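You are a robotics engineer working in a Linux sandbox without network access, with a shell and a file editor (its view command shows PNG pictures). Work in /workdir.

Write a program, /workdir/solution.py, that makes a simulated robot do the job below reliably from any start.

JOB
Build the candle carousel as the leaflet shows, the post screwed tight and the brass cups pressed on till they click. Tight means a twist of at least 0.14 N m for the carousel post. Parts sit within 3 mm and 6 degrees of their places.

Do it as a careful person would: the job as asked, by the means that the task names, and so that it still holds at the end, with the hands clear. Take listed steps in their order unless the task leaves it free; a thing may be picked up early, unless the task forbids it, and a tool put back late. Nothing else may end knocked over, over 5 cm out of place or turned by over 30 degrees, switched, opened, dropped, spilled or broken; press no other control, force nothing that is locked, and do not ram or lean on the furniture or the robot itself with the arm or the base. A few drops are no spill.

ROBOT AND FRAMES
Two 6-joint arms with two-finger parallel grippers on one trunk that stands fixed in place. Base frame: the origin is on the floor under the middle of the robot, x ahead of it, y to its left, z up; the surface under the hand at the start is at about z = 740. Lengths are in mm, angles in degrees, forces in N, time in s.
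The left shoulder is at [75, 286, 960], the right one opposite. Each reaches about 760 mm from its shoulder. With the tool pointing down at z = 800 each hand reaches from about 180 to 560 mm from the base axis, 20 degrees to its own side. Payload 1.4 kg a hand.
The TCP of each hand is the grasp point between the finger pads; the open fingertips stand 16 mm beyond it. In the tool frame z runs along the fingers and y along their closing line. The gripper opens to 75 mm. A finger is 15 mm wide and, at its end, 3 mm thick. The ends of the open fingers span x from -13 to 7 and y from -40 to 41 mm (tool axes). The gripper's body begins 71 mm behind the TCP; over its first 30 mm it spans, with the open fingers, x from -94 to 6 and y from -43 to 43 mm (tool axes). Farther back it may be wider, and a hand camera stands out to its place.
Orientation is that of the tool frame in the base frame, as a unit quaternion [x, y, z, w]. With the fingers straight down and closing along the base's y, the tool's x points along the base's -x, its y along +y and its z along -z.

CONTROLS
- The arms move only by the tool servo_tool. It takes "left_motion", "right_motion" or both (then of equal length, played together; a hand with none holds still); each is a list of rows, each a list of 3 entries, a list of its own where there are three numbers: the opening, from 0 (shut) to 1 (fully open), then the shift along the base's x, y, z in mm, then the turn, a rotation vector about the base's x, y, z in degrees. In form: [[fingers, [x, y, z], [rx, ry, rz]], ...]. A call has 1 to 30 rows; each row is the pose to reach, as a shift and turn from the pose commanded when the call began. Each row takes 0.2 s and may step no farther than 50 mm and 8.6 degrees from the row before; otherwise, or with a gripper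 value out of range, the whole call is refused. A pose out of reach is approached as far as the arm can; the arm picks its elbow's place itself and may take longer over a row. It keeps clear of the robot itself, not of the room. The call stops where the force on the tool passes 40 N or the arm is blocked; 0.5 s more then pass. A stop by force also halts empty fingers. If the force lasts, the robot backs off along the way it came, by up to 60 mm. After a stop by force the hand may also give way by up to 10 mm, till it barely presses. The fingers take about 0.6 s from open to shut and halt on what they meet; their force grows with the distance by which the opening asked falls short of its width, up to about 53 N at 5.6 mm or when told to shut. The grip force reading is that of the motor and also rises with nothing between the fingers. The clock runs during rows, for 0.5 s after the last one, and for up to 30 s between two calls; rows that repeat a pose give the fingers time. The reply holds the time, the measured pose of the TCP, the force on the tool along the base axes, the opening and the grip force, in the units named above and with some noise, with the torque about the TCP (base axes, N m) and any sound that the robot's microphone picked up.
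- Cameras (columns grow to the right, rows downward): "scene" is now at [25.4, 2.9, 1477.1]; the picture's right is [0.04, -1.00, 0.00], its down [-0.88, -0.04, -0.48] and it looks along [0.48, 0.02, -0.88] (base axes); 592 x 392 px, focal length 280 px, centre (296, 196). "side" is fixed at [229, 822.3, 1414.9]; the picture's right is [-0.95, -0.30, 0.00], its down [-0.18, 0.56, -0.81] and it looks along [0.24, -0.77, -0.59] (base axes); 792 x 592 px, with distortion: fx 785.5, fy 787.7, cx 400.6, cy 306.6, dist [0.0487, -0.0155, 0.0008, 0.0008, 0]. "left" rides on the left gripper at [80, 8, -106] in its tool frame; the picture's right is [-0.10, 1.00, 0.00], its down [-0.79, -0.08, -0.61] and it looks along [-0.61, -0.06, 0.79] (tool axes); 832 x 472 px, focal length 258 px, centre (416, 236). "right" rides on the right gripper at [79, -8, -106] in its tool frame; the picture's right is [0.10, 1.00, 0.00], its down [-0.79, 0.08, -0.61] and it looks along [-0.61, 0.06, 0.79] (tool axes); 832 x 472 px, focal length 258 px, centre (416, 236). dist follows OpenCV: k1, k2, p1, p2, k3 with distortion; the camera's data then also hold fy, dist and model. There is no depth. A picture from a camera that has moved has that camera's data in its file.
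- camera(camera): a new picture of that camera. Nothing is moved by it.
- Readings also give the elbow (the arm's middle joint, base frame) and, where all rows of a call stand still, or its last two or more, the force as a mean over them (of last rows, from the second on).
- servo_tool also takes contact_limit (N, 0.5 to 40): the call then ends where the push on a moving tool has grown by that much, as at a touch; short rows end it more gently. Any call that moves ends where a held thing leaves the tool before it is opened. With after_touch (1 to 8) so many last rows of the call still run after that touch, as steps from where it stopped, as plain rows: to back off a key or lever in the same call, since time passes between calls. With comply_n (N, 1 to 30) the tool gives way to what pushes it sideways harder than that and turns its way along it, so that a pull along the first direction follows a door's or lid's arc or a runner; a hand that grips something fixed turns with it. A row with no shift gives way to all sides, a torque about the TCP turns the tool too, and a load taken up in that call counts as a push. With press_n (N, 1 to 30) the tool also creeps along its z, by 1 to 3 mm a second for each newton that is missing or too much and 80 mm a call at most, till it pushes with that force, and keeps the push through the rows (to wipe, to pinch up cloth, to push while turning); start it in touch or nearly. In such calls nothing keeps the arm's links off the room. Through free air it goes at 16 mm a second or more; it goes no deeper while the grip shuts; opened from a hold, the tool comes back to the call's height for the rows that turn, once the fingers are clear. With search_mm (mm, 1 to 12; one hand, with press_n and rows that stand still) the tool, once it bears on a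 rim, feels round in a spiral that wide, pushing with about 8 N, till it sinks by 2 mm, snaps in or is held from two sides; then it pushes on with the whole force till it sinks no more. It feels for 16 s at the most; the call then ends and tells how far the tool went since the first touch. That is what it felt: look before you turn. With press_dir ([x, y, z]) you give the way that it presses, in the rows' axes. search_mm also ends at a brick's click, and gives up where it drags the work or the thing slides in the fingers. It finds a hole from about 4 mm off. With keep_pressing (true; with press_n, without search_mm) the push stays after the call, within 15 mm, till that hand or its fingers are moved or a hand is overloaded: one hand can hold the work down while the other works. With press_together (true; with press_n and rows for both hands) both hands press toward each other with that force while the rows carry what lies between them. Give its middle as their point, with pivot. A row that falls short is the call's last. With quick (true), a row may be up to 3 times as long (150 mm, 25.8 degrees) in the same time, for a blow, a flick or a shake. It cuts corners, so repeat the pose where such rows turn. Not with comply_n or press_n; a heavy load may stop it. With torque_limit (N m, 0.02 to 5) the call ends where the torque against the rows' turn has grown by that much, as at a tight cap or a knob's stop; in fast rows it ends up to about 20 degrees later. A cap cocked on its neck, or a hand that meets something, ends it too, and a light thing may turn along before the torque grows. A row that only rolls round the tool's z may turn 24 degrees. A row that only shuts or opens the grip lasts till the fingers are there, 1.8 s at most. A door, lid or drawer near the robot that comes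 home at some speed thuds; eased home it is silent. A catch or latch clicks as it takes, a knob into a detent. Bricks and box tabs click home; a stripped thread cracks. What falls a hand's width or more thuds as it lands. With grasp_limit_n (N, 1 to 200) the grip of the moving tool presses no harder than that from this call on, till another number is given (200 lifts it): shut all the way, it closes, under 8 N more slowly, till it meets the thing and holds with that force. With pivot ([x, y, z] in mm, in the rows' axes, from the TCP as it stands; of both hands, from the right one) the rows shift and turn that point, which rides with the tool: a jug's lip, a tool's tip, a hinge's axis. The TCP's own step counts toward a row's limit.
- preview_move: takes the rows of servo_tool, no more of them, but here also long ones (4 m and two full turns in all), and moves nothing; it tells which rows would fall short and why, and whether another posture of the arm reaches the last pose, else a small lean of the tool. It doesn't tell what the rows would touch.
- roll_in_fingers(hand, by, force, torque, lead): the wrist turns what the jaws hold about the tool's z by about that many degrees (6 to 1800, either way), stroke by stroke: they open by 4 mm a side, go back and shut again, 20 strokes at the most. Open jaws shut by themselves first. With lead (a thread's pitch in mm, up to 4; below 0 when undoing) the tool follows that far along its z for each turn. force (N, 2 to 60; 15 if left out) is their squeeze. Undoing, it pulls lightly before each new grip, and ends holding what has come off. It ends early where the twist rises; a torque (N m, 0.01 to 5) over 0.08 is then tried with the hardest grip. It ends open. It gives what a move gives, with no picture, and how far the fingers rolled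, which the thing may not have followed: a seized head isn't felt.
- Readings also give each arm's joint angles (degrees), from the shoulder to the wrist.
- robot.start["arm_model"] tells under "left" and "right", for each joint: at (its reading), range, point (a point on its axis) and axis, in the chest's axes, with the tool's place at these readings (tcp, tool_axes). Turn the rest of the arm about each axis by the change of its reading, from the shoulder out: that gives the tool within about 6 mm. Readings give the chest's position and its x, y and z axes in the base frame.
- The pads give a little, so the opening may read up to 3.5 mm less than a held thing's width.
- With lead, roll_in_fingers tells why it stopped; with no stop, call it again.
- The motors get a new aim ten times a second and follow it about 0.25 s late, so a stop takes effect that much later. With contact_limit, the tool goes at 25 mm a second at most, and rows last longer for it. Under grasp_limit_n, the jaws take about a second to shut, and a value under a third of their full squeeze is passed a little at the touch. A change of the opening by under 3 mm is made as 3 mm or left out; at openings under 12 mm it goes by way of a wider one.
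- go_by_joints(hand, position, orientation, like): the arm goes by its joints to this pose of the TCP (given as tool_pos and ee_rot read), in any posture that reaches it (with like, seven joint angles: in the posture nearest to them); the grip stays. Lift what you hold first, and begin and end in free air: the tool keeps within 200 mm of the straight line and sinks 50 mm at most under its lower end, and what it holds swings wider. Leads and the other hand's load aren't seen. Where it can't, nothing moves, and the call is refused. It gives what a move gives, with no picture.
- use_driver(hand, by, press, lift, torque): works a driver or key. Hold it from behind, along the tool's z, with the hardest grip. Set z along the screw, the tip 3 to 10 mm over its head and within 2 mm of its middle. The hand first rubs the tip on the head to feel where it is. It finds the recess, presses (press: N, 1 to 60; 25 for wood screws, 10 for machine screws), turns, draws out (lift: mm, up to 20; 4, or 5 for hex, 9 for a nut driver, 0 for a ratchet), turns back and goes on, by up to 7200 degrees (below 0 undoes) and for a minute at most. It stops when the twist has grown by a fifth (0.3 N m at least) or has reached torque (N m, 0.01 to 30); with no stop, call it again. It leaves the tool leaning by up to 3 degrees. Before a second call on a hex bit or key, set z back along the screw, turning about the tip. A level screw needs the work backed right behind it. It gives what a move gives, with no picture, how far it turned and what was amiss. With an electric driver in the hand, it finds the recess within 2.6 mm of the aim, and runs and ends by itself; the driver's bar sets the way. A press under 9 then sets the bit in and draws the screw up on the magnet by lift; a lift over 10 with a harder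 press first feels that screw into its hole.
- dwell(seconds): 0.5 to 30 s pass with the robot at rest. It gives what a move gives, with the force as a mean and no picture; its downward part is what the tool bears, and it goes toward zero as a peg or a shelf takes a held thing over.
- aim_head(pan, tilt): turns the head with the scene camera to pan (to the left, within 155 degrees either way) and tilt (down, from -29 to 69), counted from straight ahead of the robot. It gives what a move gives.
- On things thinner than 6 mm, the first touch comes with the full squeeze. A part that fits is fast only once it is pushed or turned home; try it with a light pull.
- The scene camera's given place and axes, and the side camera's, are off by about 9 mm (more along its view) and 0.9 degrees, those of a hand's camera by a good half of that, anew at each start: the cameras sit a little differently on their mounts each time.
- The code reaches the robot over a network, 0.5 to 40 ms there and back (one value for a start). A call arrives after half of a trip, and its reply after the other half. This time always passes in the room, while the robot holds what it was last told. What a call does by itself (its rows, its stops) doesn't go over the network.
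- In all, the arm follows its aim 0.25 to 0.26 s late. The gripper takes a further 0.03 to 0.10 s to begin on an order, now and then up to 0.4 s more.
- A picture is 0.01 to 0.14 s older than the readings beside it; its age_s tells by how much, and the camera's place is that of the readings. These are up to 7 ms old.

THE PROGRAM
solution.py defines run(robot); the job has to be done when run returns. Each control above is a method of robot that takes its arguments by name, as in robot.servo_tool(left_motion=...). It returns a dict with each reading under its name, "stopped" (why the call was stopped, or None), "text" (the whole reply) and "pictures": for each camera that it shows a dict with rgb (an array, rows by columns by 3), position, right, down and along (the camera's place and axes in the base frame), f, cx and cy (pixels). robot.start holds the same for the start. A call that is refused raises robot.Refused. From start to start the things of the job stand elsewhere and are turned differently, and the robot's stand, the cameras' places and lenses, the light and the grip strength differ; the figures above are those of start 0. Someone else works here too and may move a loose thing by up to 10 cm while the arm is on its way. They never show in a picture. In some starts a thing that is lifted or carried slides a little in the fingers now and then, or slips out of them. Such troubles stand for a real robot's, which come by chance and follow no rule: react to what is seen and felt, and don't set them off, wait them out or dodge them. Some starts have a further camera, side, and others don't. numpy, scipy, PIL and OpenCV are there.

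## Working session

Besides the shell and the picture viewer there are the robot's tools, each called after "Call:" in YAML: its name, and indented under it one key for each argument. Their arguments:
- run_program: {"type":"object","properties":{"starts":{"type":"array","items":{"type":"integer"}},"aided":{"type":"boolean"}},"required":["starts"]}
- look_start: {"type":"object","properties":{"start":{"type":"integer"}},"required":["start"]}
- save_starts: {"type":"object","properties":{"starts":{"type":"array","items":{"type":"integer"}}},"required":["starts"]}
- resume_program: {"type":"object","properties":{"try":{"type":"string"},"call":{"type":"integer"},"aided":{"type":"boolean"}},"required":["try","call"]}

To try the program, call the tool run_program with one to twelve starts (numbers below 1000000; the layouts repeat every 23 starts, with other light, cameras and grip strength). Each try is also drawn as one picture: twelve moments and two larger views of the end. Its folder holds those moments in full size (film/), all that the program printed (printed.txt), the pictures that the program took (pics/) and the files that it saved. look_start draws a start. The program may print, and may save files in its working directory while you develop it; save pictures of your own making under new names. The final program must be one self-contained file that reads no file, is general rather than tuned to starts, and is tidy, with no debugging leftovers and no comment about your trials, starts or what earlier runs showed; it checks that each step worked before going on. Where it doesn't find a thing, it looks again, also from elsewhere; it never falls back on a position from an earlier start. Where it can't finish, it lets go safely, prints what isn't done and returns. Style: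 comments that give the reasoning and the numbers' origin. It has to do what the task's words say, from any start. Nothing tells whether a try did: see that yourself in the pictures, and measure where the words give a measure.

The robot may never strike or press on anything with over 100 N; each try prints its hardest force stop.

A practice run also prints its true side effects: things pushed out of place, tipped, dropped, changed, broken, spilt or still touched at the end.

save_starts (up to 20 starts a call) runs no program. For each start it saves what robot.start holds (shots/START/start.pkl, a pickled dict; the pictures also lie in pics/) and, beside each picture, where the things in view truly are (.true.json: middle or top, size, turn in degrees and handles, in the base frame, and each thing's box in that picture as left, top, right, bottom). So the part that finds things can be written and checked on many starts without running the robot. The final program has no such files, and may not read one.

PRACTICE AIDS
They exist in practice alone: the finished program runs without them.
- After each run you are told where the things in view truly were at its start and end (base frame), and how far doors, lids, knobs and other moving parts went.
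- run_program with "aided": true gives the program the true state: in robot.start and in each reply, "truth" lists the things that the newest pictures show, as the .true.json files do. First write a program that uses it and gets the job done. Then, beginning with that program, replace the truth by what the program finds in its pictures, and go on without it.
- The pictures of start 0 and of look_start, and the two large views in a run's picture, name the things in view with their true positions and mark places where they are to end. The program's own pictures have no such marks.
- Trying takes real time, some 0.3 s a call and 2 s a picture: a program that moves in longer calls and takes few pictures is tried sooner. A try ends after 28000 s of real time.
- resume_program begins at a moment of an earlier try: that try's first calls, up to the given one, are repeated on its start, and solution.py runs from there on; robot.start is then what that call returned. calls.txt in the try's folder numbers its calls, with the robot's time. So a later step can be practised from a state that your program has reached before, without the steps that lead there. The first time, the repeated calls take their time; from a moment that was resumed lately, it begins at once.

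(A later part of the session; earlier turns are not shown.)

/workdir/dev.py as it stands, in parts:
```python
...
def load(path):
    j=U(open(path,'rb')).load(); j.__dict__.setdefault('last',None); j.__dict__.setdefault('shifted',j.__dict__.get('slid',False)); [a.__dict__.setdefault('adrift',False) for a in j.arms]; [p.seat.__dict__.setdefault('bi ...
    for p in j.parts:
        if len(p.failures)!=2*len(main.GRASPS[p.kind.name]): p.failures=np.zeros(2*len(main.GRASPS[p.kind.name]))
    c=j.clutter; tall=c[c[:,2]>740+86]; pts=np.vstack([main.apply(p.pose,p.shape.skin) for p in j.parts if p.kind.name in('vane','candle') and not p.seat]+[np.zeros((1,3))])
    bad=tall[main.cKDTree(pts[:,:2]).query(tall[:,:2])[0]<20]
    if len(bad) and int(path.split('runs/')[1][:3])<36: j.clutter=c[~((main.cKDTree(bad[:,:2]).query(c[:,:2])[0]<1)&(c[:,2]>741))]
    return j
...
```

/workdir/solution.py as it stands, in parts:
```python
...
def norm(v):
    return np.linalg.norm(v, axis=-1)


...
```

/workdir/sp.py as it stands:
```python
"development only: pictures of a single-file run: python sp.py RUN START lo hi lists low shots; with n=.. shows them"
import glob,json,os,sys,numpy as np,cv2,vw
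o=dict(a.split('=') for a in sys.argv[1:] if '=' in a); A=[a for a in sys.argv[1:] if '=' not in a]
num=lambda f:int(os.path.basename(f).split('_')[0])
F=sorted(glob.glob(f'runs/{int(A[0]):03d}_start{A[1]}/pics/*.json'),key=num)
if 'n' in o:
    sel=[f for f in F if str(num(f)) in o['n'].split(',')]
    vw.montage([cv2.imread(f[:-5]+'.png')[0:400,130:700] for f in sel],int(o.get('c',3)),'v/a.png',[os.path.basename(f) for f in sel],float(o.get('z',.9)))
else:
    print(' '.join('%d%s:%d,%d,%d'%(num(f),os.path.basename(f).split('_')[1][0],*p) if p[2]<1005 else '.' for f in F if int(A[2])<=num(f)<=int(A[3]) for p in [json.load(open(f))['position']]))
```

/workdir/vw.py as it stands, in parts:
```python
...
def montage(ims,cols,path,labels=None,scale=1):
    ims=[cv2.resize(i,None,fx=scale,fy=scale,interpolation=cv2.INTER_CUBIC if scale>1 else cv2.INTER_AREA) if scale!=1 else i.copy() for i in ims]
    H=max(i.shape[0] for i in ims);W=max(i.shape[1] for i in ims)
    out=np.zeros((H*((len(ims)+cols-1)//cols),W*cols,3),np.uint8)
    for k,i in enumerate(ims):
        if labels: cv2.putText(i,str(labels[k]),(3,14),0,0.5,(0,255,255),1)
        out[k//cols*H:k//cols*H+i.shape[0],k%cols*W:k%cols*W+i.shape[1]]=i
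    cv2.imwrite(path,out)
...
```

```bash
cd /workdir; export OMP_NUM_THREADS=1 OPENBLAS_NUM_THREADS=1; cmp solution.py single_058.py && echo same; ls runs/058_start110; cat > q14.py <<'EOF'
import numpy as np,glob,cv2,vw
# base start, base end (x,y,yaw), candles, trees, hub (x,y,yaw), vanes (x,y,yaw); copied from the run's true end positions
T={106:((443,47),(443,47,-88),[(365,45),(445,-31),(521,50),(441,125)],[(406,7),(480,86),(403,84),(482,9)],(443,47,105),[(426,109,105),(505,30,-15),(459,-15,-75),(397,2,-135),(381,64,165),(488,92,45)]),
107:((402,-39),(402,-38,-90),[(324,-39),(480,-38),(402,39),(403,-116)],[(364,-77),(440,-77),(364,0),(440,0)],(403,-38,8),[(466,-29,8),(426,21,68),(363,12,128),(379,-98,-112),(442,-89,-52),(339,-48,-172)]),
108:((450,-105),(450,-106,-89),[(372,-107),(528,-104),(449,-28),(451,-183)],[(488,-144),(413,-144),(488,-67),(411,-68)],(450,-106,-24),[(398,-143,-144),(502,-68,36),(457,-170,-84),(509,-132,-24),(392,-80,156),(444,-42,96)]),
109:((500,45),(461,49,-88),[(465,-29),(458,128),(539,53),(383,46)],[(502,13),(425,10),(498,89),(422,86)],(461,49,-146),[(408,14,-146),(404,78,154),(466,-15,-86),(515,85,34),(457,113,94),(519,21,-26)]),
110:((450,-5),(450,-5,-89),[(451,-83),(372,-6),(449,73),(528,-4)],[(411,32),(487,33),(412,-44),(489,-43)],(450,-5,36),[(443,59,96),(392,22,154),(502,33,36),(398,-43,-144),(457,-69,-84),(509,-31,-24)]),
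111:((280,38),(312,41,95),[(390,47),(305,119),(318,-37),(234,34)],[(353,6),(276,-1),(347,82),(271,76)],(311,41,167),[(356,87,47),(267,-6,-133),(293,102,107),(249,55,167),(330,-21,-73),(374,26,-13)]),
112:((402,-45),(403,-44,-91),[(405,33),(481,-46),(325,-43),(401,-123)],[(364,-81),(440,-84),(442,-7),(366,-6)],(403,-45,-13),[(466,-59,-13),(422,-106,-73),(447,2,47),(359,-91,-133),(341,-30,167),(385,17,107)]),
113:((500,45),(461,48,-88),[(464,-30),(458,126),(539,51),(383,45)],[(498,87),(421,85),(501,12),(425,9)],(461,48,31),[(405,79,151),(462,-16,-89),(460,112,91),(517,17,-29),(516,81,31),(406,15,-149)]),
114:((410,-27),(410,-27,-92),[(408,-106),(413,51),(488,-30),(332,-25)],[(447,-67),(450,10),(371,-64),(373,12)],(410,-27,-29),[(466,-59,-29),(465,6,31),(355,-60,-149),(411,-91,-89),(410,37,91),(354,5,151)]),
115:((450,-5),(450,-5,-89),[(451,-83),(372,-6),(529,-4),(450,73)],[(488,34),(412,33),(489,-42),(413,-43)],(451,-5,-97),[(443,-69,-97),(399,33,143),(458,59,83),(510,20,23),(392,-30,-157),(502,-43,-37)])}
def ring(c,r,a0,n): a=np.radians(a0+360/n*np.arange(n)); return np.array(c[:2])+r*np.c_[np.cos(a),np.sin(a)]
def off(P,Q):
    d=np.linalg.norm(np.array(P)[:,None,:2]-Q,axis=2); assert len(set(d.argmin(1)))==len(Q); return d.min(1).max()
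for k,(b0,b,ca,tr,h,va) in T.items():
    print(k,'base moved %.0f'%np.hypot(b[0]-b0[0],b[1]-b0[1]),'candles %.1f trees %.1f hub %.1f vanes %.1f mm, %d deg'%(off(ca,ring(b,78,b[2],4)),off(tr,ring(b,54,b[2]+45,4)),np.hypot(h[0]-b[0],h[1]-b[1]),off(va,ring(h,64,h[2],6)),max(abs((v[2]-h[2]+30)%60-30) for v in va)))
ims=[cv2.imread(sorted(glob.glob(f'runs/058_start{k}/film/*.png'))[-1]) for k in T]; print(ims[0].shape)
vw.montage([cv2.resize(i[20:260,90:560],None,fx=1.1,fy=1.1) for i in ims],3,'v/a.png',[str(k) for k in T])
EOF
python q14.py; python sp.py 58 110 900 1300
```

```text
same
calls.txt
film
film.png
pics
printed.txt
solution.py
106 base moved 0 candles 0.7 trees 1.3 hub 0.0 vanes 0.8 mm, 0 deg
107 base moved 1 candles 1.0 trees 0.8 hub 1.0 vanes 1.3 mm, 0 deg
108 base moved 1 candles 1.1 trees 1.0 hub 0.0 vanes 0.8 mm, 0 deg
109 base moved 39 candles 1.3 trees 1.7 hub 0.0 vanes 1.1 mm, 0 deg
110 base moved 0 candles 0.4 trees 1.0 hub 0.0 vanes 1.1 mm, 2 deg
111 base moved 32 candles 0.9 trees 1.4 hub 1.0 vanes 1.6 mm, 0 deg
112 base moved 1 candles 1.2 trees 1.3 hub 1.0 vanes 1.1 mm, 0 deg
113 base moved 39 candles 0.3 trees 1.0 hub 0.0 vanes 0.1 mm, 0 deg
114 base moved 0 candles 1.3 trees 0.5 hub 0.0 vanes 1.1 mm, 0 deg
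115 base moved 0 candles 1.4 trees 1.0 hub 1.0 vanes 1.0 mm, 0 deg
(400, 640, 3)
. . . . . . . . . . . . . . . . .
```

View /workdir/v/a.png

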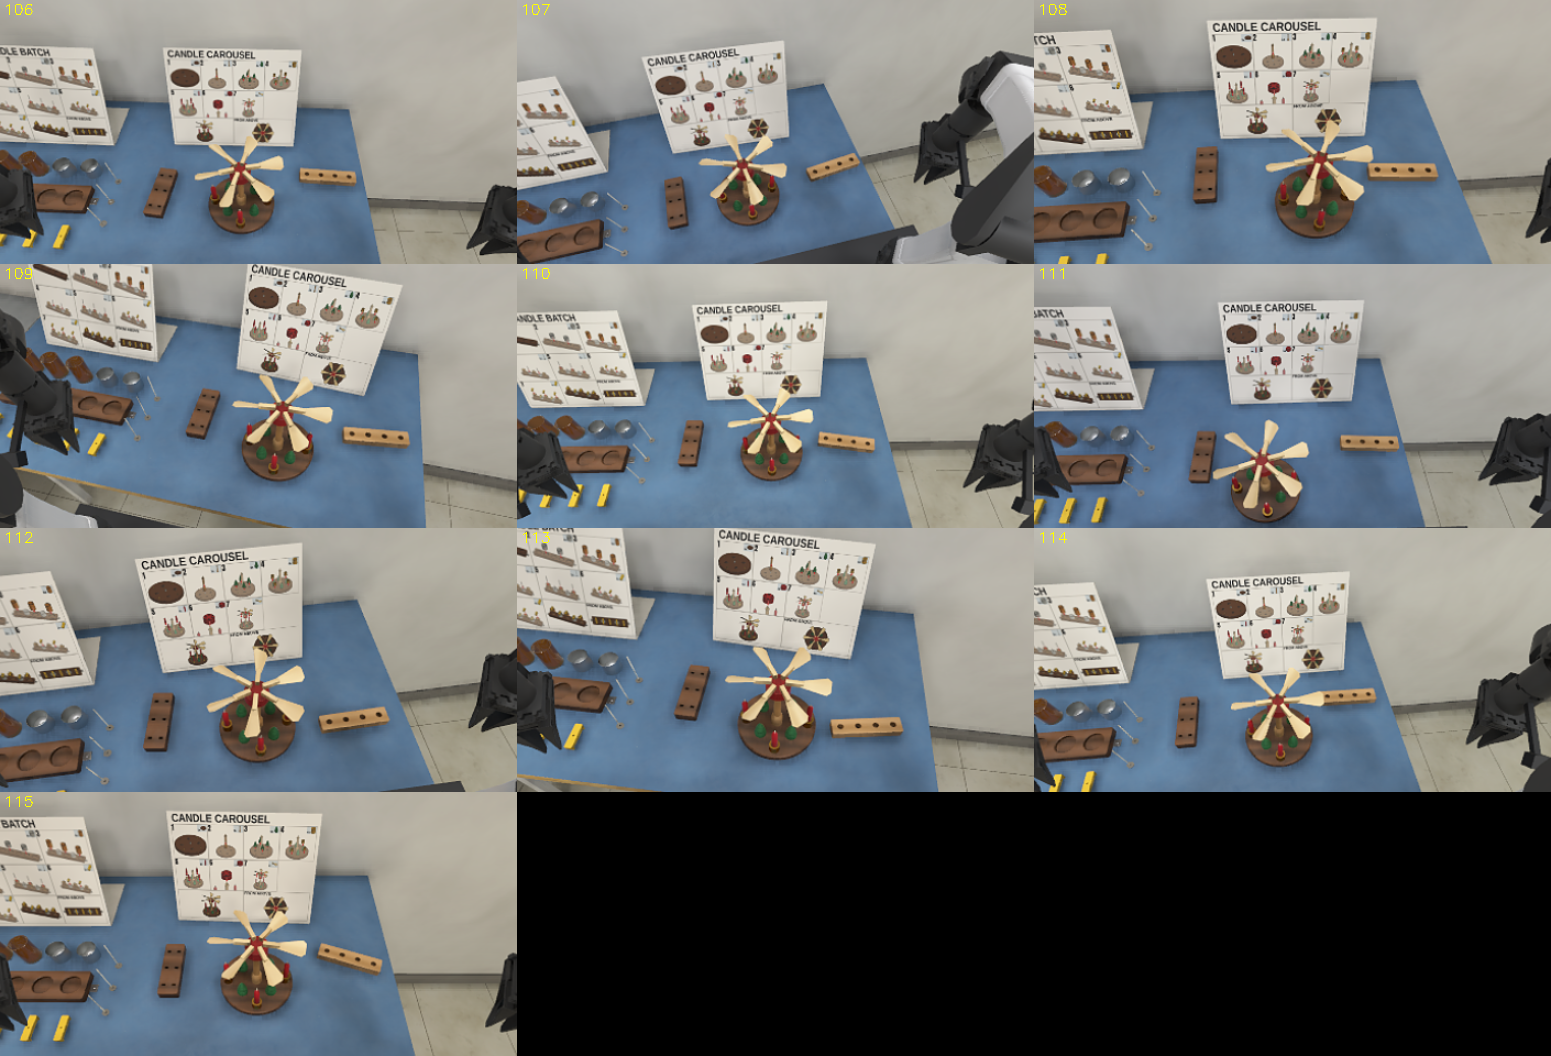

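Call:
run_program:
  starts: [116,117,118,119,120,121,122,123,124,125]

```text
start 116: the program ran to its end; ended at 2007 s after 1078 calls; force stops 0; side effects: none; picture: runs/059_start116/film.png
truly, at the start (base frame, mm): carousel base middle [450.0, -5.0, 757.0], turned -90.0 degrees; red taper candle middle [540.0, -201.0, 785.0], turned -89.0 degrees; wax fir tree middle [286.0, -150.0, 768.0], turned 39.0 degrees; red taper candle middle [541.0, -246.0, 785.0], turned -89.0 degrees; wax fir tree middle [409.0, -147.0, 768.0], turned 135.0 degrees; red taper candle middle [542.0, -291.0, 785.0], turned -89.0 degrees; wax fir tree middle [404.0, -200.0, 768.0], turned -164.0 degrees; red taper candle middle [542.0, -336.0, 785.0], turned -89.0 degrees; wax fir tree middle [364.0, -296.0, 768.0], turned 32.0 degrees; rotor hub middle [282.0, 90.0, 755.0], turned -90.0 degrees; rotor vane middle [592.0, 93.0, 750.0], turned 82.0 degrees; rotor vane middle [274.0, 194.0, 750.0], turned 113.0 degrees; rotor vane middle [588.0, 351.0, 750.0], turned -95.0 degrees; rotor vane middle [434.0, 178.0, 764.0], turned -90.0 degrees; rotor vane middle [490.0, 178.0, 764.0], turned -90.0 degrees; rotor vane middle [362.0, 268.0, 750.0], turned 75.0 degrees
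truly, at the end (base frame, mm): carousel base middle [451.0, -5.0, 757.0], turned -88.0 degrees; red taper candle middle [454.0, -83.0, 811.0], turned -112.0 degrees; wax fir tree middle [412.0, 31.0, 783.0], turned 71.0 degrees; red taper candle middle [529.0, -3.0, 811.0], turned -25.0 degrees; wax fir tree middle [489.0, 34.0, 783.0], turned -103.0 degrees; red taper candle middle [449.0, 73.0, 811.0], turned -88.0 degrees; wax fir tree middle [491.0, -43.0, 783.0], turned 150.0 degrees; red taper candle middle [374.0, -7.0, 811.0], turned 35.0 degrees; wax fir tree middle [414.0, -44.0, 783.0], turned -50.0 degrees; rotor hub middle [451.0, -5.0, 903.0], turned -83.0 degrees; rotor vane middle [392.0, 20.0, 918.0], turned 157.0 degrees; rotor vane middle [400.0, -44.0, 918.0], turned -143.0 degrees; rotor vane middle [444.0, 59.0, 918.0], turned 97.0 degrees; rotor vane middle [510.0, -30.0, 918.0], turned -23.0 degrees; rotor vane middle [458.0, -69.0, 918.0], turned -83.0 degrees; rotor vane middle [502.0, 33.0, 918.0], turned 37.0 degrees
Trouble: a vane is not where it was
Trouble: a vane is not where it was
Trouble: no loose vane is in sight
Trouble: no clear way for the right arm
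The carousel is built.

start 117: the program ran to its end; ended at 1667 s after 966 calls; force stops 0; side effects: none; picture: runs/059_start117/film.png
truly, at the start (base frame, mm): carousel base middle [454.0, -101.0, 757.0], turned -92.0 degrees; red taper candle middle [457.0, -302.0, 785.0], turned -85.0 degrees; wax fir tree middle [271.0, -118.0, 768.0], turned -72.0 degrees; red taper candle middle [461.0, -346.0, 785.0], turned -85.0 degrees; wax fir tree middle [375.0, -370.0, 768.0], turned 89.0 degrees; red taper candle middle [464.0, -391.0, 785.0], turned -85.0 degrees; wax fir tree middle [557.0, -341.0, 768.0], turned -178.0 degrees; red taper candle middle [468.0, -436.0, 785.0], turned -85.0 degrees; wax fir tree middle [303.0, -237.0, 768.0], turned -75.0 degrees; rotor hub middle [425.0, 55.0, 755.0], turned 94.0 degrees; rotor vane middle [617.0, 46.0, 750.0], turned 167.0 degrees; rotor vane middle [324.0, 166.0, 750.0], turned 23.0 degrees; rotor vane middle [695.0, 284.0, 750.0], turned -3.0 degrees; rotor vane middle [424.0, 241.0, 750.0], turned 167.0 degrees; rotor vane middle [278.0, 24.0, 750.0], turned 161.0 degrees; rotor vane middle [644.0, 196.0, 750.0], turned -27.0 degrees
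truly, at the end (base frame, mm): carousel base middle [455.0, -101.0, 757.0], turned -91.0 degrees; red taper candle middle [533.0, -102.0, 811.0], turned -13.0 degrees; wax fir tree middle [416.0, -139.0, 783.0], turned 154.0 degrees; red taper candle middle [377.0, -100.0, 811.0], turned -6.0 degrees; wax fir tree middle [493.0, -139.0, 783.0], turned 123.0 degrees; red taper candle middle [454.0, -179.0, 811.0], turned -24.0 degrees; wax fir tree middle [494.0, -63.0, 783.0], turned 37.0 degrees; red taper candle middle [456.0, -23.0, 811.0], turned -5.0 degrees; wax fir tree middle [417.0, -62.0, 783.0], turned -1.0 degrees; rotor hub middle [455.0, -101.0, 903.0], turned 15.0 degrees; rotor vane middle [393.0, -118.0, 918.0], turned -165.0 degrees; rotor vane middle [500.0, -146.0, 918.0], turned -45.0 degrees; rotor vane middle [409.0, -56.0, 918.0], turned 135.0 degrees; rotor vane middle [517.0, -84.0, 918.0], turned 15.0 degrees; rotor vane middle [439.0, -163.0, 918.0], turned -105.0 degrees; rotor vane middle [472.0, -39.0, 918.0], turned 75.0 degrees
The carousel is built.

start 118: the program ran to its end; ended at 1983 s after 1225 calls; force stops 0; side effects: none; picture: runs/059_start118/film.png
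truly, at the start (base frame, mm): carousel base middle [384.0, -41.0, 757.0], turned -90.0 degrees; red taper candle middle [467.0, -265.0, 785.0], turned -88.0 degrees; wax fir tree middle [224.0, -106.0, 768.0], turned -147.0 degrees; red taper candle middle [469.0, -310.0, 785.0], turned -88.0 degrees; wax fir tree middle [536.0, -315.0, 768.0], turned -125.0 degrees; red taper candle middle [471.0, -355.0, 785.0], turned -88.0 degrees; wax fir tree middle [328.0, -180.0, 768.0], turned 99.0 degrees; red taper candle middle [472.0, -400.0, 785.0], turned -88.0 degrees; wax fir tree middle [368.0, -295.0, 768.0], turned 103.0 degrees; rotor hub middle [298.0, 212.0, 755.0], turned -80.0 degrees; rotor vane middle [424.0, 291.0, 750.0], turned -41.0 degrees; rotor vane middle [203.0, -41.0, 750.0], turned 158.0 degrees; rotor vane middle [546.0, 97.0, 750.0], turned 80.0 degrees; rotor vane middle [384.0, 128.0, 764.0], turned -90.0 degrees; rotor vane middle [440.0, 128.0, 764.0], turned -90.0 degrees; rotor vane middle [562.0, 265.0, 750.0], turned -157.0 degrees
truly, at the end (base frame, mm): carousel base middle [385.0, -40.0, 757.0], turned -88.0 degrees; red taper candle middle [463.0, -38.0, 811.0], turned -98.0 degrees; wax fir tree middle [348.0, -79.0, 783.0], turned 74.0 degrees; red taper candle middle [307.0, -43.0, 811.0], turned -27.0 degrees; wax fir tree middle [422.0, -1.0, 783.0], turned 42.0 degrees; red taper candle middle [387.0, -118.0, 811.0], turned -8.0 degrees; wax fir tree middle [346.0, -3.0, 783.0], turned 162.0 degrees; red taper candle middle [383.0, 38.0, 811.0], turned 11.0 degrees; wax fir tree middle [425.0, -77.0, 783.0], turned 94.0 degrees; rotor hub middle [385.0, -40.0, 903.0], turned 24.0 degrees; rotor vane middle [327.0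, -66.0, 918.0], turned -156.0 degrees; rotor vane middle [438.0, -77.0, 918.0], turned -36.0 degrees; rotor vane middle [333.0, -3.0, 918.0], turned 144.0 degrees; rotor vane middle [444.0, -14.0, 918.0], turned 24.0 degrees; rotor vane middle [392.0, 24.0, 918.0], turned 84.0 degrees; rotor vane middle [379.0, -104.0, 918.0], turned -96.0 degrees
Trouble: a vane does not go into its seat
Trouble: the fingers closed to 0.2 mm on a vane
The carousel is built.

start 119: the program ran to its end; ended at 1938 s after 1200 calls; force stops 0; side effects: none; picture: runs/059_start119/film.png
truly, at the start (base frame, mm): carousel base middle [477.0, 55.0, 757.0], turned -89.0 degrees; red taper candle middle [569.0, -169.0, 785.0], turned -99.0 degrees; wax fir tree middle [632.0, -119.0, 768.0], turned -90.0 degrees; red taper candle middle [562.0, -214.0, 785.0], turned -99.0 degrees; wax fir tree middle [352.0, 234.0, 768.0], turned -172.0 degrees; red taper candle middle [554.0, -258.0, 785.0], turned -99.0 degrees; wax fir tree middle [402.0, -311.0, 768.0], turned 13.0 degrees; red taper candle middle [547.0, -302.0, 785.0], turned -99.0 degrees; wax fir tree middle [367.0, -258.0, 768.0], turned -16.0 degrees; rotor hub middle [290.0, -105.0, 755.0], turned -168.0 degrees; rotor vane middle [571.0, 435.0, 750.0], turned 104.0 degrees; rotor vane middle [465.0, 379.0, 750.0], turned -3.0 degrees; rotor vane middle [329.0, 347.0, 750.0], turned 132.0 degrees; rotor vane middle [301.0, 15.0, 750.0], turned -85.0 degrees; rotor vane middle [490.0, 228.0, 764.0], turned -90.0 degrees; rotor vane middle [582.0, 222.0, 750.0], turned -20.0 degrees
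truly, at the end (base frame, mm): carousel base middle [444.0, 58.0, 757.0], turned -85.0 degrees; red taper candle middle [522.0, 65.0, 811.0], turned -62.0 degrees; wax fir tree middle [403.0, 93.0, 783.0], turned 36.0 degrees; red taper candle middle [438.0, 136.0, 811.0], turned -29.0 degrees; wax fir tree middle [410.0, 17.0, 783.0], turned 124.0 degrees; red taper candle middle [367.0, 52.0, 811.0], turned -87.0 degrees; wax fir tree middle [486.0, 24.0, 783.0], turned -65.0 degrees; red taper candle middle [451.0, -19.0, 811.0], turned -117.0 degrees; wax fir tree middle [479.0, 100.0, 783.0], turned 75.0 degrees; rotor hub middle [444.0, 59.0, 903.0], turned -167.0 degrees; rotor vane middle [463.0, 120.0, 918.0], turned 73.0 degrees; rotor vane middle [507.0, 72.0, 918.0], turned 13.0 degrees; rotor vane middle [381.0, 44.0, 918.0], turned -167.0 degrees; rotor vane middle [425.0, -3.0, 918.0], turned -107.0 degrees; rotor vane middle [487.0, 11.0, 918.0], turned -47.0 degrees; rotor vane middle [400.0, 106.0, 918.0], turned 133.0 degrees
Trouble: a vane does not go into its seat
The carousel is built.

start 120: the program ran to its end; ended at 1663 s after 992 calls; force stops 0; side effects: none; picture: runs/059_start120/film.png
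truly, at the start (base frame, mm): carousel base middle [463.0, 3.0, 757.0], turned -89.0 degrees; red taper candle middle [496.0, -201.0, 785.0], turned -68.0 degrees; wax fir tree middle [272.0, -127.0, 768.0], turned -94.0 degrees; red taper candle middle [513.0, -243.0, 785.0], turned -68.0 degrees; wax fir tree middle [362.0, -264.0, 768.0], turned -39.0 degrees; red taper candle middle [530.0, -284.0, 785.0], turned -68.0 degrees; wax fir tree middle [286.0, -286.0, 768.0], turned 10.0 degrees; red taper candle middle [547.0, -326.0, 785.0], turned -68.0 degrees; wax fir tree middle [309.0, -372.0, 768.0], turned 146.0 degrees; rotor hub middle [276.0, 172.0, 755.0], turned 167.0 degrees; rotor vane middle [417.0, 315.0, 764.0], turned 100.0 degrees; rotor vane middle [301.0, 283.0, 750.0], turned -27.0 degrees; rotor vane middle [647.0, 301.0, 750.0], turned -171.0 degrees; rotor vane middle [454.0, 160.0, 750.0], turned 161.0 degrees; rotor vane middle [262.0, -41.0, 750.0], turned 117.0 degrees; rotor vane middle [575.0, 180.0, 750.0], turned 59.0 degrees
truly, at the end (base frame, mm): carousel base middle [430.0, 3.0, 757.0], turned -87.0 degrees; red taper candle middle [426.0, 81.0, 811.0], turned -12.0 degrees; wax fir tree middle [466.0, 43.0, 783.0], turned -20.0 degrees; red taper candle middle [508.0, 8.0, 811.0], turned -39.0 degrees; wax fir tree middle [394.0, -37.0, 783.0], turned -130.0 degrees; red taper candle middle [352.0, -1.0, 811.0], turned 20.0 degrees; wax fir tree middle [470.0, -32.0, 783.0], turned -68.0 degrees; red taper candle middle [435.0, -74.0, 811.0], turned -12.0 degrees; wax fir tree middle [390.0, 40.0, 783.0], turned -114.0 degrees; rotor hub middle [430.0, 4.0, 903.0], turned 71.0 degrees; rotor vane middle [410.0, -57.0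, 918.0], turned -109.0 degrees; rotor vane middle [493.0, 16.0, 918.0], turned 11.0 degrees; rotor vane middle [451.0, 64.0, 918.0], turned 71.0 degrees; rotor vane middle [367.0, -9.0, 918.0], turned -169.0 degrees; rotor vane middle [473.0, -44.0, 918.0], turned -49.0 degrees; rotor vane middle [388.0, 52.0, 918.0], turned 131.0 degrees
The carousel is built.

start 121: the program ran to its end; ended at 1672 s after 997 calls; force stops 0; side effects: none; picture: runs/059_start121/film.png
truly, at the start (base frame, mm): carousel base middle [472.0, -97.0, 757.0], turned -88.0 degrees; red taper candle middle [525.0, -304.0, 785.0], turned -81.0 degrees; wax fir tree middle [259.0, -337.0, 768.0], turned -147.0 degrees; red taper candle middle [532.0, -348.0, 785.0], turned -81.0 degrees; wax fir tree middle [612.0, -160.0, 768.0], turned 168.0 degrees; red taper candle middle [539.0, -392.0, 785.0], turned -81.0 degrees; wax fir tree middle [257.0, -108.0, 768.0], turned 118.0 degrees; red taper candle middle [546.0, -437.0, 785.0], turned -81.0 degrees; wax fir tree middle [355.0, -431.0, 768.0], turned -79.0 degrees; rotor hub middle [280.0, 9.0, 755.0], turned -58.0 degrees; rotor vane middle [627.0, 270.0, 750.0], turned 68.0 degrees; rotor vane middle [490.0, 196.0, 764.0], turned 90.0 degrees; rotor vane middle [560.0, 234.0, 750.0], turned 73.0 degrees; rotor vane middle [425.0, 66.0, 750.0], turned -15.0 degrees; rotor vane middle [264.0, 153.0, 750.0], turned 41.0 degrees; rotor vane middle [641.0, 48.0, 750.0], turned -93.0 degrees
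truly, at the end (base frame, mm): carousel base middle [446.0, -97.0, 757.0], turned -84.0 degrees; red taper candle middle [524.0, -89.0, 811.0], turned 9.0 degrees; wax fir tree middle [480.0, -54.0, 783.0], turned -4.0 degrees; red taper candle middle [369.0, -105.0, 811.0], turned -48.0 degrees; wax fir tree middle [489.0, -131.0, 783.0], turned -172.0 degrees; red taper candle middle [438.0, -19.0, 811.0], turned -3.0 degrees; wax fir tree middle [412.0, -139.0, 783.0], turned -20.0 degrees; red taper candle middle [455.0, -174.0, 811.0], turned -22.0 degrees; wax fir tree middle [405.0, -63.0, 783.0], turned 38.0 degrees; rotor hub middle [446.0, -97.0, 903.0], turned -160.0 degrees; rotor vane middle [458.0, -34.0, 918.0], turned 80.0 degrees; rotor vane middle [397.0, -55.0, 918.0], turned 140.0 degrees; rotor vane middle [386.0, -119.0, 918.0], turned -160.0 degrees; rotor vane middle [506.0, -75.0, 918.0], turned 20.0 degrees; rotor vane middle [435.0, -160.0, 918.0], turned -100.0 degrees; rotor vane middle [495.0, -138.0, 918.0], turned -40.0 degrees
Trouble: a tree is not where it was
The carousel is built.

start 122: the program ran to its end; ended at 2018 s after 1202 calls; force stops 0; side effects: none; picture: runs/059_start122/film.png
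truly, at the start (base frame, mm): carousel base middle [459.0, 27.0, 757.0], turned -93.0 degrees; red taper candle middle [470.0, -135.0, 785.0], turned -84.0 degrees; wax fir tree middle [322.0, -144.0, 768.0], turned -157.0 degrees; red taper candle middle [475.0, -180.0, 785.0], turned -84.0 degrees; wax fir tree middle [678.0, -344.0, 768.0], turned -157.0 degrees; red taper candle middle [480.0, -224.0, 785.0], turned -84.0 degrees; wax fir tree middle [552.0, -203.0, 768.0], turned 114.0 degrees; red taper candle middle [484.0, -269.0, 785.0], turned -84.0 degrees; wax fir tree middle [307.0, -262.0, 768.0], turned -58.0 degrees; rotor hub middle [303.0, 139.0, 755.0], turned 9.0 degrees; rotor vane middle [463.0, 303.0, 750.0], turned 8.0 degrees; rotor vane middle [304.0, 240.0, 750.0], turned -51.0 degrees; rotor vane middle [646.0, 304.0, 750.0], turned -14.0 degrees; rotor vane middle [295.0, -37.0, 750.0], turned -138.0 degrees; rotor vane middle [516.0, 163.0, 750.0], turned 160.0 degrees; rotor vane middle [615.0, 369.0, 750.0], turned 3.0 degrees
truly, at the end (base frame, mm): carousel base middle [442.0, 41.0, 757.0], turned -91.0 degrees; red taper candle middle [440.0, -37.0, 811.0], turned -118.0 degrees; wax fir tree middle [403.0, 4.0, 783.0], turned -73.0 degrees; red taper candle middle [364.0, 42.0, 811.0], turned -80.0 degrees; wax fir tree middle [479.0, 3.0, 783.0], turned -49.0 degrees; red taper candle middle [443.0, 119.0, 811.0], turned -29.0 degrees; wax fir tree middle [480.0, 79.0, 783.0], turned -43.0 degrees; red taper candle middle [519.0, 40.0, 811.0], turned -29.0 degrees; wax fir tree middle [404.0, 80.0, 783.0], turned 122.0 degrees; rotor hub middle [441.0, 42.0, 903.0], turned -157.0 degrees; rotor vane middle [492.0,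 3.0, 918.0], turned -37.0 degrees; rotor vane middle [449.0, 105.0, 918.0], turned 83.0 degrees; rotor vane middle [501.0, 66.0, 918.0], turned 23.0 degrees; rotor vane middle [382.0, 17.0, 918.0], turned -157.0 degrees; rotor vane middle [390.0, 80.0, 918.0], turned 143.0 degrees; rotor vane middle [434.0, -22.0, 918.0], turned -97.0 degrees
The carousel is built.

start 123: the program ran to its end; ended at 1765 s after 1068 calls; force stops 0; side effects: none; picture: runs/059_start123/film.png
truly, at the start (base frame, mm): carousel base middle [452.0, -99.0, 757.0], turned -90.0 degrees; red taper candle middle [539.0, -302.0, 785.0], turned -94.0 degrees; wax fir tree middle [600.0, -439.0, 768.0], turned 17.0 degrees; red taper candle middle [536.0, -347.0, 785.0], turned -94.0 degrees; wax fir tree middle [262.0, -216.0, 768.0], turned 49.0 degrees; red taper candle middle [533.0, -392.0, 785.0], turned -94.0 degrees; wax fir tree middle [283.0, -287.0, 768.0], turned 80.0 degrees; red taper candle middle [530.0, -437.0, 785.0], turned -94.0 degrees; wax fir tree middle [319.0, -190.0, 768.0], turned 99.0 degrees; rotor hub middle [393.0, 56.0, 755.0], turned 83.0 degrees; rotor vane middle [269.0, 66.0, 750.0], turned 162.0 degrees; rotor vane middle [486.0, 210.0, 764.0], turned 86.0 degrees; rotor vane middle [640.0, 138.0, 750.0], turned -112.0 degrees; rotor vane middle [323.0, 199.0, 750.0], turned 172.0 degrees; rotor vane middle [478.0, 93.0, 764.0], turned -94.0 degrees; rotor vane middle [534.0, 89.0, 764.0], turned -94.0 degrees
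truly, at the end (base frame, mm): carousel base middle [453.0, -99.0, 757.0], turned -89.0 degrees; red taper candle middle [531.0, -96.0, 811.0], turned -17.0 degrees; wax fir tree middle [490.0, -60.0, 783.0], turned 151.0 degrees; red taper candle middle [451.0, -21.0, 811.0], turned -9.0 degrees; wax fir tree middle [416.0, -138.0, 783.0], turned -92.0 degrees; red taper candle middle [375.0, -101.0, 811.0], turned 1.0 degrees; wax fir tree middle [493.0, -136.0, 783.0], turned -74.0 degrees; red taper candle middle [455.0, -177.0, 811.0], turned -28.0 degrees; wax fir tree middle [414.0, -61.0, 783.0], turned 174.0 degrees; rotor hub middle [453.0, -99.0, 903.0], turned -86.0 degrees; rotor vane middle [458.0, -163.0, 918.0], turned -86.0 degrees; rotor vane middle [506.0, -63.0, 918.0], turned 34.0 degrees; rotor vane middle [400.0, -135.0, 918.0], turned -146.0 degrees; rotor vane middle [396.0, -71.0, 918.0], turned 154.0 degrees; rotor vane middle [449.0, -35.0, 918.0], turned 94.0 degrees; rotor vane middle [511.0, -127.0, 918.0], turned -26.0 degrees
Trouble: a tree is not where it was
Trouble: the fingers closed to 20.4 mm on a tree
The carousel is built.

start 124: the program ran to its end; ended at 1771 s after 996 calls; force stops 0; side effects: none; picture: runs/059_start124/film.png
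truly, at the start (base frame, mm): carousel base middle [435.0, -3.0, 757.0], turned -89.0 degrees; red taper candle middle [469.0, -164.0, 785.0], turned -86.0 degrees; wax fir tree middle [311.0, -331.0, 768.0], turned 72.0 degrees; red taper candle middle [472.0, -209.0, 785.0], turned -86.0 degrees; wax fir tree middle [275.0, -111.0, 768.0], turned -59.0 degrees; red taper candle middle [476.0, -254.0, 785.0], turned -86.0 degrees; wax fir tree middle [369.0, -203.0, 768.0], turned -91.0 degrees; red taper candle middle [479.0, -299.0, 785.0], turned -86.0 degrees; wax fir tree middle [573.0, -258.0, 768.0], turned -88.0 degrees; rotor hub middle [434.0, 159.0, 755.0], turned -85.0 degrees; rotor vane middle [442.0, 362.0, 750.0], turned -17.0 degrees; rotor vane middle [278.0, 86.0, 750.0], turned -96.0 degrees; rotor vane middle [606.0, 42.0, 750.0], turned 91.0 degrees; rotor vane middle [267.0, 309.0, 750.0], turned 108.0 degrees; rotor vane middle [299.0, 216.0, 750.0], turned 4.0 degrees; rotor vane middle [641.0, 271.0, 750.0], turned -95.0 degrees
truly, at the end (base frame, mm): carousel base middle [435.0, -4.0, 757.0], turned -89.0 degrees; red taper candle middle [437.0, -81.0, 811.0], turned -119.0 degrees; wax fir tree middle [474.0, -41.0, 783.0], turned -13.0 degrees; red taper candle middle [357.0, -6.0, 811.0], turned -74.0 degrees; wax fir tree middle [398.0, -43.0, 783.0], turned -79.0 degrees; red taper candle middle [513.0, -2.0, 811.0], turned -62.0 degrees; wax fir tree middle [396.0, 33.0, 783.0], turned -29.0 degrees; red taper candle middle [433.0, 75.0, 811.0], turned -135.0 degrees; wax fir tree middle [473.0, 36.0, 783.0], turned -2.0 degrees; rotor hub middle [435.0, -4.0, 903.0], turned -42.0 degrees; rotor vane middle [374.0, -23.0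, 918.0], turned -162.0 degrees; rotor vane middle [388.0, 39.0, 918.0], turned 138.0 degrees; rotor vane middle [449.0, 59.0, 918.0], turned 78.0 degrees; rotor vane middle [483.0, -47.0, 918.0], turned -42.0 degrees; rotor vane middle [496.0, 16.0, 918.0], turned 18.0 degrees; rotor vane middle [422.0, -66.0, 918.0], turned -102.0 degrees
Trouble: a cup is not where it was
The carousel is built.

start 125: the program ran to its end; ended at 1676 s after 1025 calls; force stops 0; side effects: none; picture: runs/059_start125/film.png
truly, at the start (base frame, mm): carousel base middle [450.0, 95.0, 757.0], turned -90.0 degrees; red taper candle middle [587.0, -118.0, 785.0], turned -95.0 degrees; wax fir tree middle [303.0, -164.0, 768.0], turned 60.0 degrees; red taper candle middle [583.0, -163.0, 785.0], turned -95.0 degrees; wax fir tree middle [274.0, 185.0, 768.0], turned 54.0 degrees; red taper candle middle [579.0, -207.0, 785.0], turned -95.0 degrees; wax fir tree middle [593.0, -50.0, 768.0], turned -60.0 degrees; red taper candle middle [575.0, -252.0, 785.0], turned -95.0 degrees; wax fir tree middle [398.0, -238.0, 768.0], turned 153.0 degrees; rotor hub middle [289.0, 298.0, 755.0], turned -179.0 degrees; rotor vane middle [355.0, 425.0, 750.0], turned 131.0 degrees; rotor vane middle [619.0, 175.0, 750.0], turned -99.0 degrees; rotor vane middle [664.0, 410.0, 750.0], turned 149.0 degrees; rotor vane middle [299.0, 39.0, 750.0], turned -70.0 degrees; rotor vane middle [452.0, 286.0, 747.0], turned -13.0 degrees; rotor vane middle [546.0, 278.0, 764.0], turned -90.0 degrees
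truly, at the end (base frame, mm): carousel base middle [450.0, 95.0, 757.0], turned -89.0 degrees; red taper candle middle [528.0, 96.0, 811.0], turned -112.0 degrees; wax fir tree middle [411.0, 132.0, 783.0], turned 93.0 degrees; red taper candle middle [449.0, 173.0, 811.0], turned -53.0 degrees; wax fir tree middle [412.0, 56.0, 783.0], turned 18.0 degrees; red taper candle middle [451.0, 17.0, 811.0], turned -110.0 degrees; wax fir tree middle [489.0, 57.0, 783.0], turned -84.0 degrees; red taper candle middle [372.0, 94.0, 811.0], turned -95.0 degrees; wax fir tree middle [488.0, 134.0, 783.0], turned -122.0 degrees; rotor hub middle [450.0, 95.0, 903.0], turned 177.0 degrees; rotor vane middle [421.0, 152.0, 918.0], turned 117.0 degrees; rotor vane middle [480.0, 38.0, 918.0], turned -63.0 degrees; rotor vane middle [415.0, 41.0, 918.0], turned -123.0 degrees; rotor vane middle [386.0, 98.0, 918.0], turned 177.0 degrees; rotor vane middle [485.0, 149.0, 918.0], turned 57.0 degrees; rotor vane middle [514.0, 92.0, 918.0], turned -3.0 degrees
Trouble: a tree is not where it was
The carousel is built.
```

```bash
cd /workdir; export OMP_NUM_THREADS=1 OPENBLAS_NUM_THREADS=1; cmp solution.py runs/059_start125/solution.py && echo same; python - <<'EOF'
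s=open('q14.py').read(); a=s.index('T={'); b=s.index('def ring')
T='''T={116:((450,-5),(451,-5,-88),[(454,-83),(529,-3),(449,73),(374,-7)],[(412,31),(489,34),(491,-43),(414,-44)],(451,-5,-83),[(392,20,157),(400,-44,-143),(444,59,97),(510,-30,-23),(458,-69,-83),(502,33,37)]),
117:((454,-101),(455,-101,-91),[(533,-102),(377,-100),(454,-179),(456,-23)],[(416,-139),(493,-139),(494,-63),(417,-62)],(455,-101,15),[(393,-118,-165),(500,-146,-45),(409,-56,135),(517,-84,15),(439,-163,-105),(472,-39,75)]),
118:((384,-41),(385,-40,-88),[(463,-38),(307,-43),(387,-118),(383,38)],[(348,-79),(422,-1),(346,-3),(425,-77)],(385,-40,24),[(327,-66,-156),(438,-77,-36),(333,-3,144),(444,-14,24),(392,24,84),(379,-104,-96)]),
119:((477,55),(444,58,-85),[(522,65),(438,136),(367,52),(451,-19)],[(403,93),(410,17),(486,24),(479,100)],(444,59,-167),[(463,120,73),(507,72,13),(381,44,-167),(425,-3,-107),(487,11,-47),(400,106,133)]),
120:((463,3),(430,3,-87),[(426,81),(508,8),(352,-1),(435,-74)],[(466,43),(394,-37),(470,-32),(390,40)],(430,4,71),[(410,-57,-109),(493,16,11),(451,64,71),(367,-9,-169),(473,-44,-49),(388,52,131)]),
121:((472,-97),(446,-97,-84),[(524,-89),(369,-105),(438,-19),(455,-174)],[(480,-54),(489,-131),(412,-139),(405,-63)],(446,-97,-160),[(458,-34,80),(397,-55,140),(386,-119,-160),(506,-75,20),(435,-160,-100),(495,-138,-40)]),
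122:((459,27),(442,41,-91),[(440,-37),(364,42),(443,119),(519,40)],[(403,4),(479,3),(480,79),(404,80)],(441,42,-157),[(492,3,-37),(449,105,83),(501,66,23),(382,17,-157),(390,80,143),(434,-22,-97)]),
123:((452,-99),(453,-99,-89),[(531,-96),(451,-21),(375,-101),(455,-177)],[(490,-60),(416,-138),(493,-136),(414,-61)],(453,-99,-86),[(458,-163,-86),(506,-63,34),(400,-135,-146),(396,-71,154),(449,-35,94),(511,-127,-26)]),
124:((435,-3),(435,-4,-89),[(437,-81),(357,-6),(513,-2),(433,75)],[(474,-41),(398,-43),(396,33),(473,36)],(435,-4,-42),[(374,-23,-162),(388,39,138),(449,59,78),(483,-47,-42),(496,16,18),(422,-66,-102)]),
125:((450,95),(450,95,-89),[(528,96),(449,173),(451,17),(372,94)],[(411,132),(412,56),(489,57),(488,134)],(450,95,177),[(421,152,117),(480,38,-63),(415,41,-123),(386,98,177),(485,149,57),(514,92,-3)])}
'''
open('q15.py','w').write((s[:a]+T+s[b:]).replace('058_','059_'))
EOF
python q15.py; python sp.py 59 116 690 1150
```

```text
same
116 base moved 1 candles 1.2 trees 1.3 hub 0.0 vanes 0.9 mm, 0 deg
117 base moved 1 candles 0.4 trees 1.0 hub 0.0 vanes 0.8 mm, 0 deg
118 base moved 1 candles 0.7 trees 0.5 hub 0.0 vanes 1.4 mm, 0 deg
119 base moved 33 candles 1.1 trees 1.0 hub 1.0 vanes 1.5 mm, 0 deg
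120 base moved 33 candles 1.3 trees 1.1 hub 1.0 vanes 1.1 mm, 0 deg
121 base moved 26 candles 1.0 trees 1.0 hub 0.0 vanes 0.9 mm, 0 deg
122 base moved 22 candles 1.1 trees 1.0 hub 1.4 vanes 1.5 mm, 0 deg
123 base moved 1 candles 1.6 trees 1.3 hub 0.0 vanes 0.6 mm, 0 deg
124 base moved 1 candles 1.2 trees 1.3 hub 0.0 vanes 0.8 mm, 0 deg
125 base moved 0 candles 0.4 trees 0.5 hub 0.0 vanes 0.9 mm, 0 deg
(400, 640, 3)
691l:533,37,902 693l:216,341,928 700l:174,516,902 702l:429,328,930 705l:433,328,865 711l:432,332,867 713l:432,332,884 . . . . . . 729l:389,66,1003 . . 738l:389,71,1001 . 744l:488,345,902 747l:490,345,837 . . . . . . . . . . . . . . . . . . . . . . . . . . . . 812r:350,105,861 815r:342,106,795 822r:250,-408,816 830r:225,-273,910 833r:230,-286,849 . . . 844r:382,-65,998 . 851l:484,347,899 854l:491,342,838 859l:489,343,836 861l:489,342,853 . 866l:453,99,995 868l:453,98,983 870l:452,97,977 . 878l:529,414,959 881l:550,421,894 887l:550,422,899 889l:308,164,912 897r:260,109,889 900r:253,113,826 908r:296,-400,829 916r:286,-251,889 919r:287,-269,830 . 926r:474,-111,981 928r:473,-112,974 930r:473,-111,973 932r:473,-112,972 934r:472,-111,968 . . . . . . . . . . . . . . . 975l:257,286,907 978l:247,281,847 986l:221,-191,816 994r:236,-377,877 997r:239,-349,832 . . . . . . . . . . . . . . . . . . 1046l:184,506,896 1049l:173,482,841 1057l:169,472,854 1059l:292,380,889 1067l:391,157,881 1069l:277,181,907 1072l:286,180,847 1078l:197,374,806 1086l:249,210,862 1089l:235,233,805 . . . . . . . . . . . . . . . . . . .
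```

View /workdir/v/a.png

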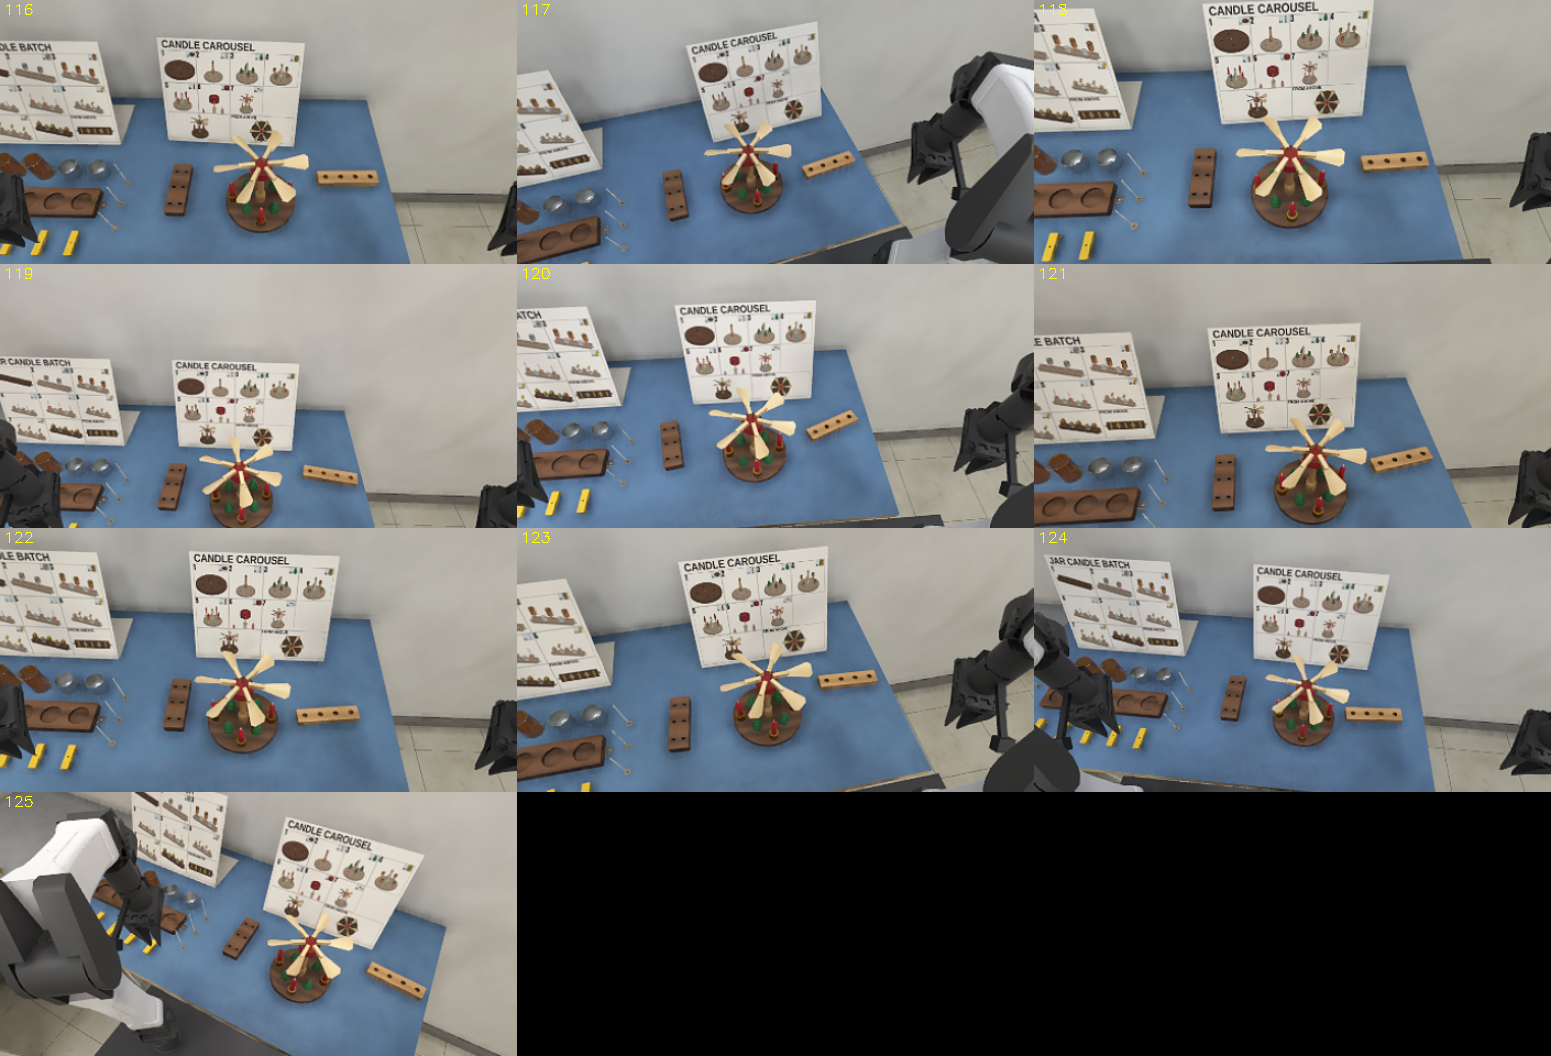

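```bash
cd /workdir; export OMP_NUM_THREADS=1 OPENBLAS_NUM_THREADS=1; cat > q16.py <<'EOF'
import glob,json,os,numpy as np,cv2,vw
num=lambda f:int(os.path.basename(f).split('_')[0])
ims=[];lab=[]
for run,k in ((58,107),(59,116),(59,118),(59,119),(59,121),(59,123),(59,124),(59,125)):
    F=sorted(glob.glob(f'runs/{run:03d}_start{k}/pics/*.json'),key=num); hi=np.array([json.load(open(f))['position'][2]>1005 for f in F])
    i=30
    while i<len(F):
        j=i
        while j<len(F) and hi[j]: j+=1
        if j-i>=12 and j<len(F)-2:
            for m in (i-1,j+1):
                im=cv2.imread(F[m][:-5]+'.png')[20:320,216:616]; ims.append(np.uint8(255*(im/255)**.8)); lab.append(f'{k}:{num(F[m])}'+(' before' if m<i else ' after'))
        i=j+1
print(lab); vw.montage(ims,6,'v/a.png',lab,.65)
EOF
python q16.py
```

```text
['107:424 before', '107:462 after', '107:615 before', '107:658 after', '107:845 before', '107:901 after', '116:67 before', '116:104 after', '116:618 before', '116:685 after', '116:747 before', '116:815 after', '116:934 before', '116:978 after', '116:997 before', '116:1049 after', '118:639 before', '118:806 after', '118:1062 before', '118:1116 after', '118:1148 before', '118:1194 after', '119:930 before', '119:1033 after', '119:1036 before', '119:1082 after', '119:1143 before', '119:1190 after', '121:260 before', '121:300 after', '121:862 before', '121:903 after', '123:221 before', '123:261 after', '123:291 before', '123:334 after', '124:338 before', '124:377 after', '125:250 before', '125:289 after', '125:754 before', '125:802 after', '125:878 before', '125:924 after', '125:949 before', '125:995 after']
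```

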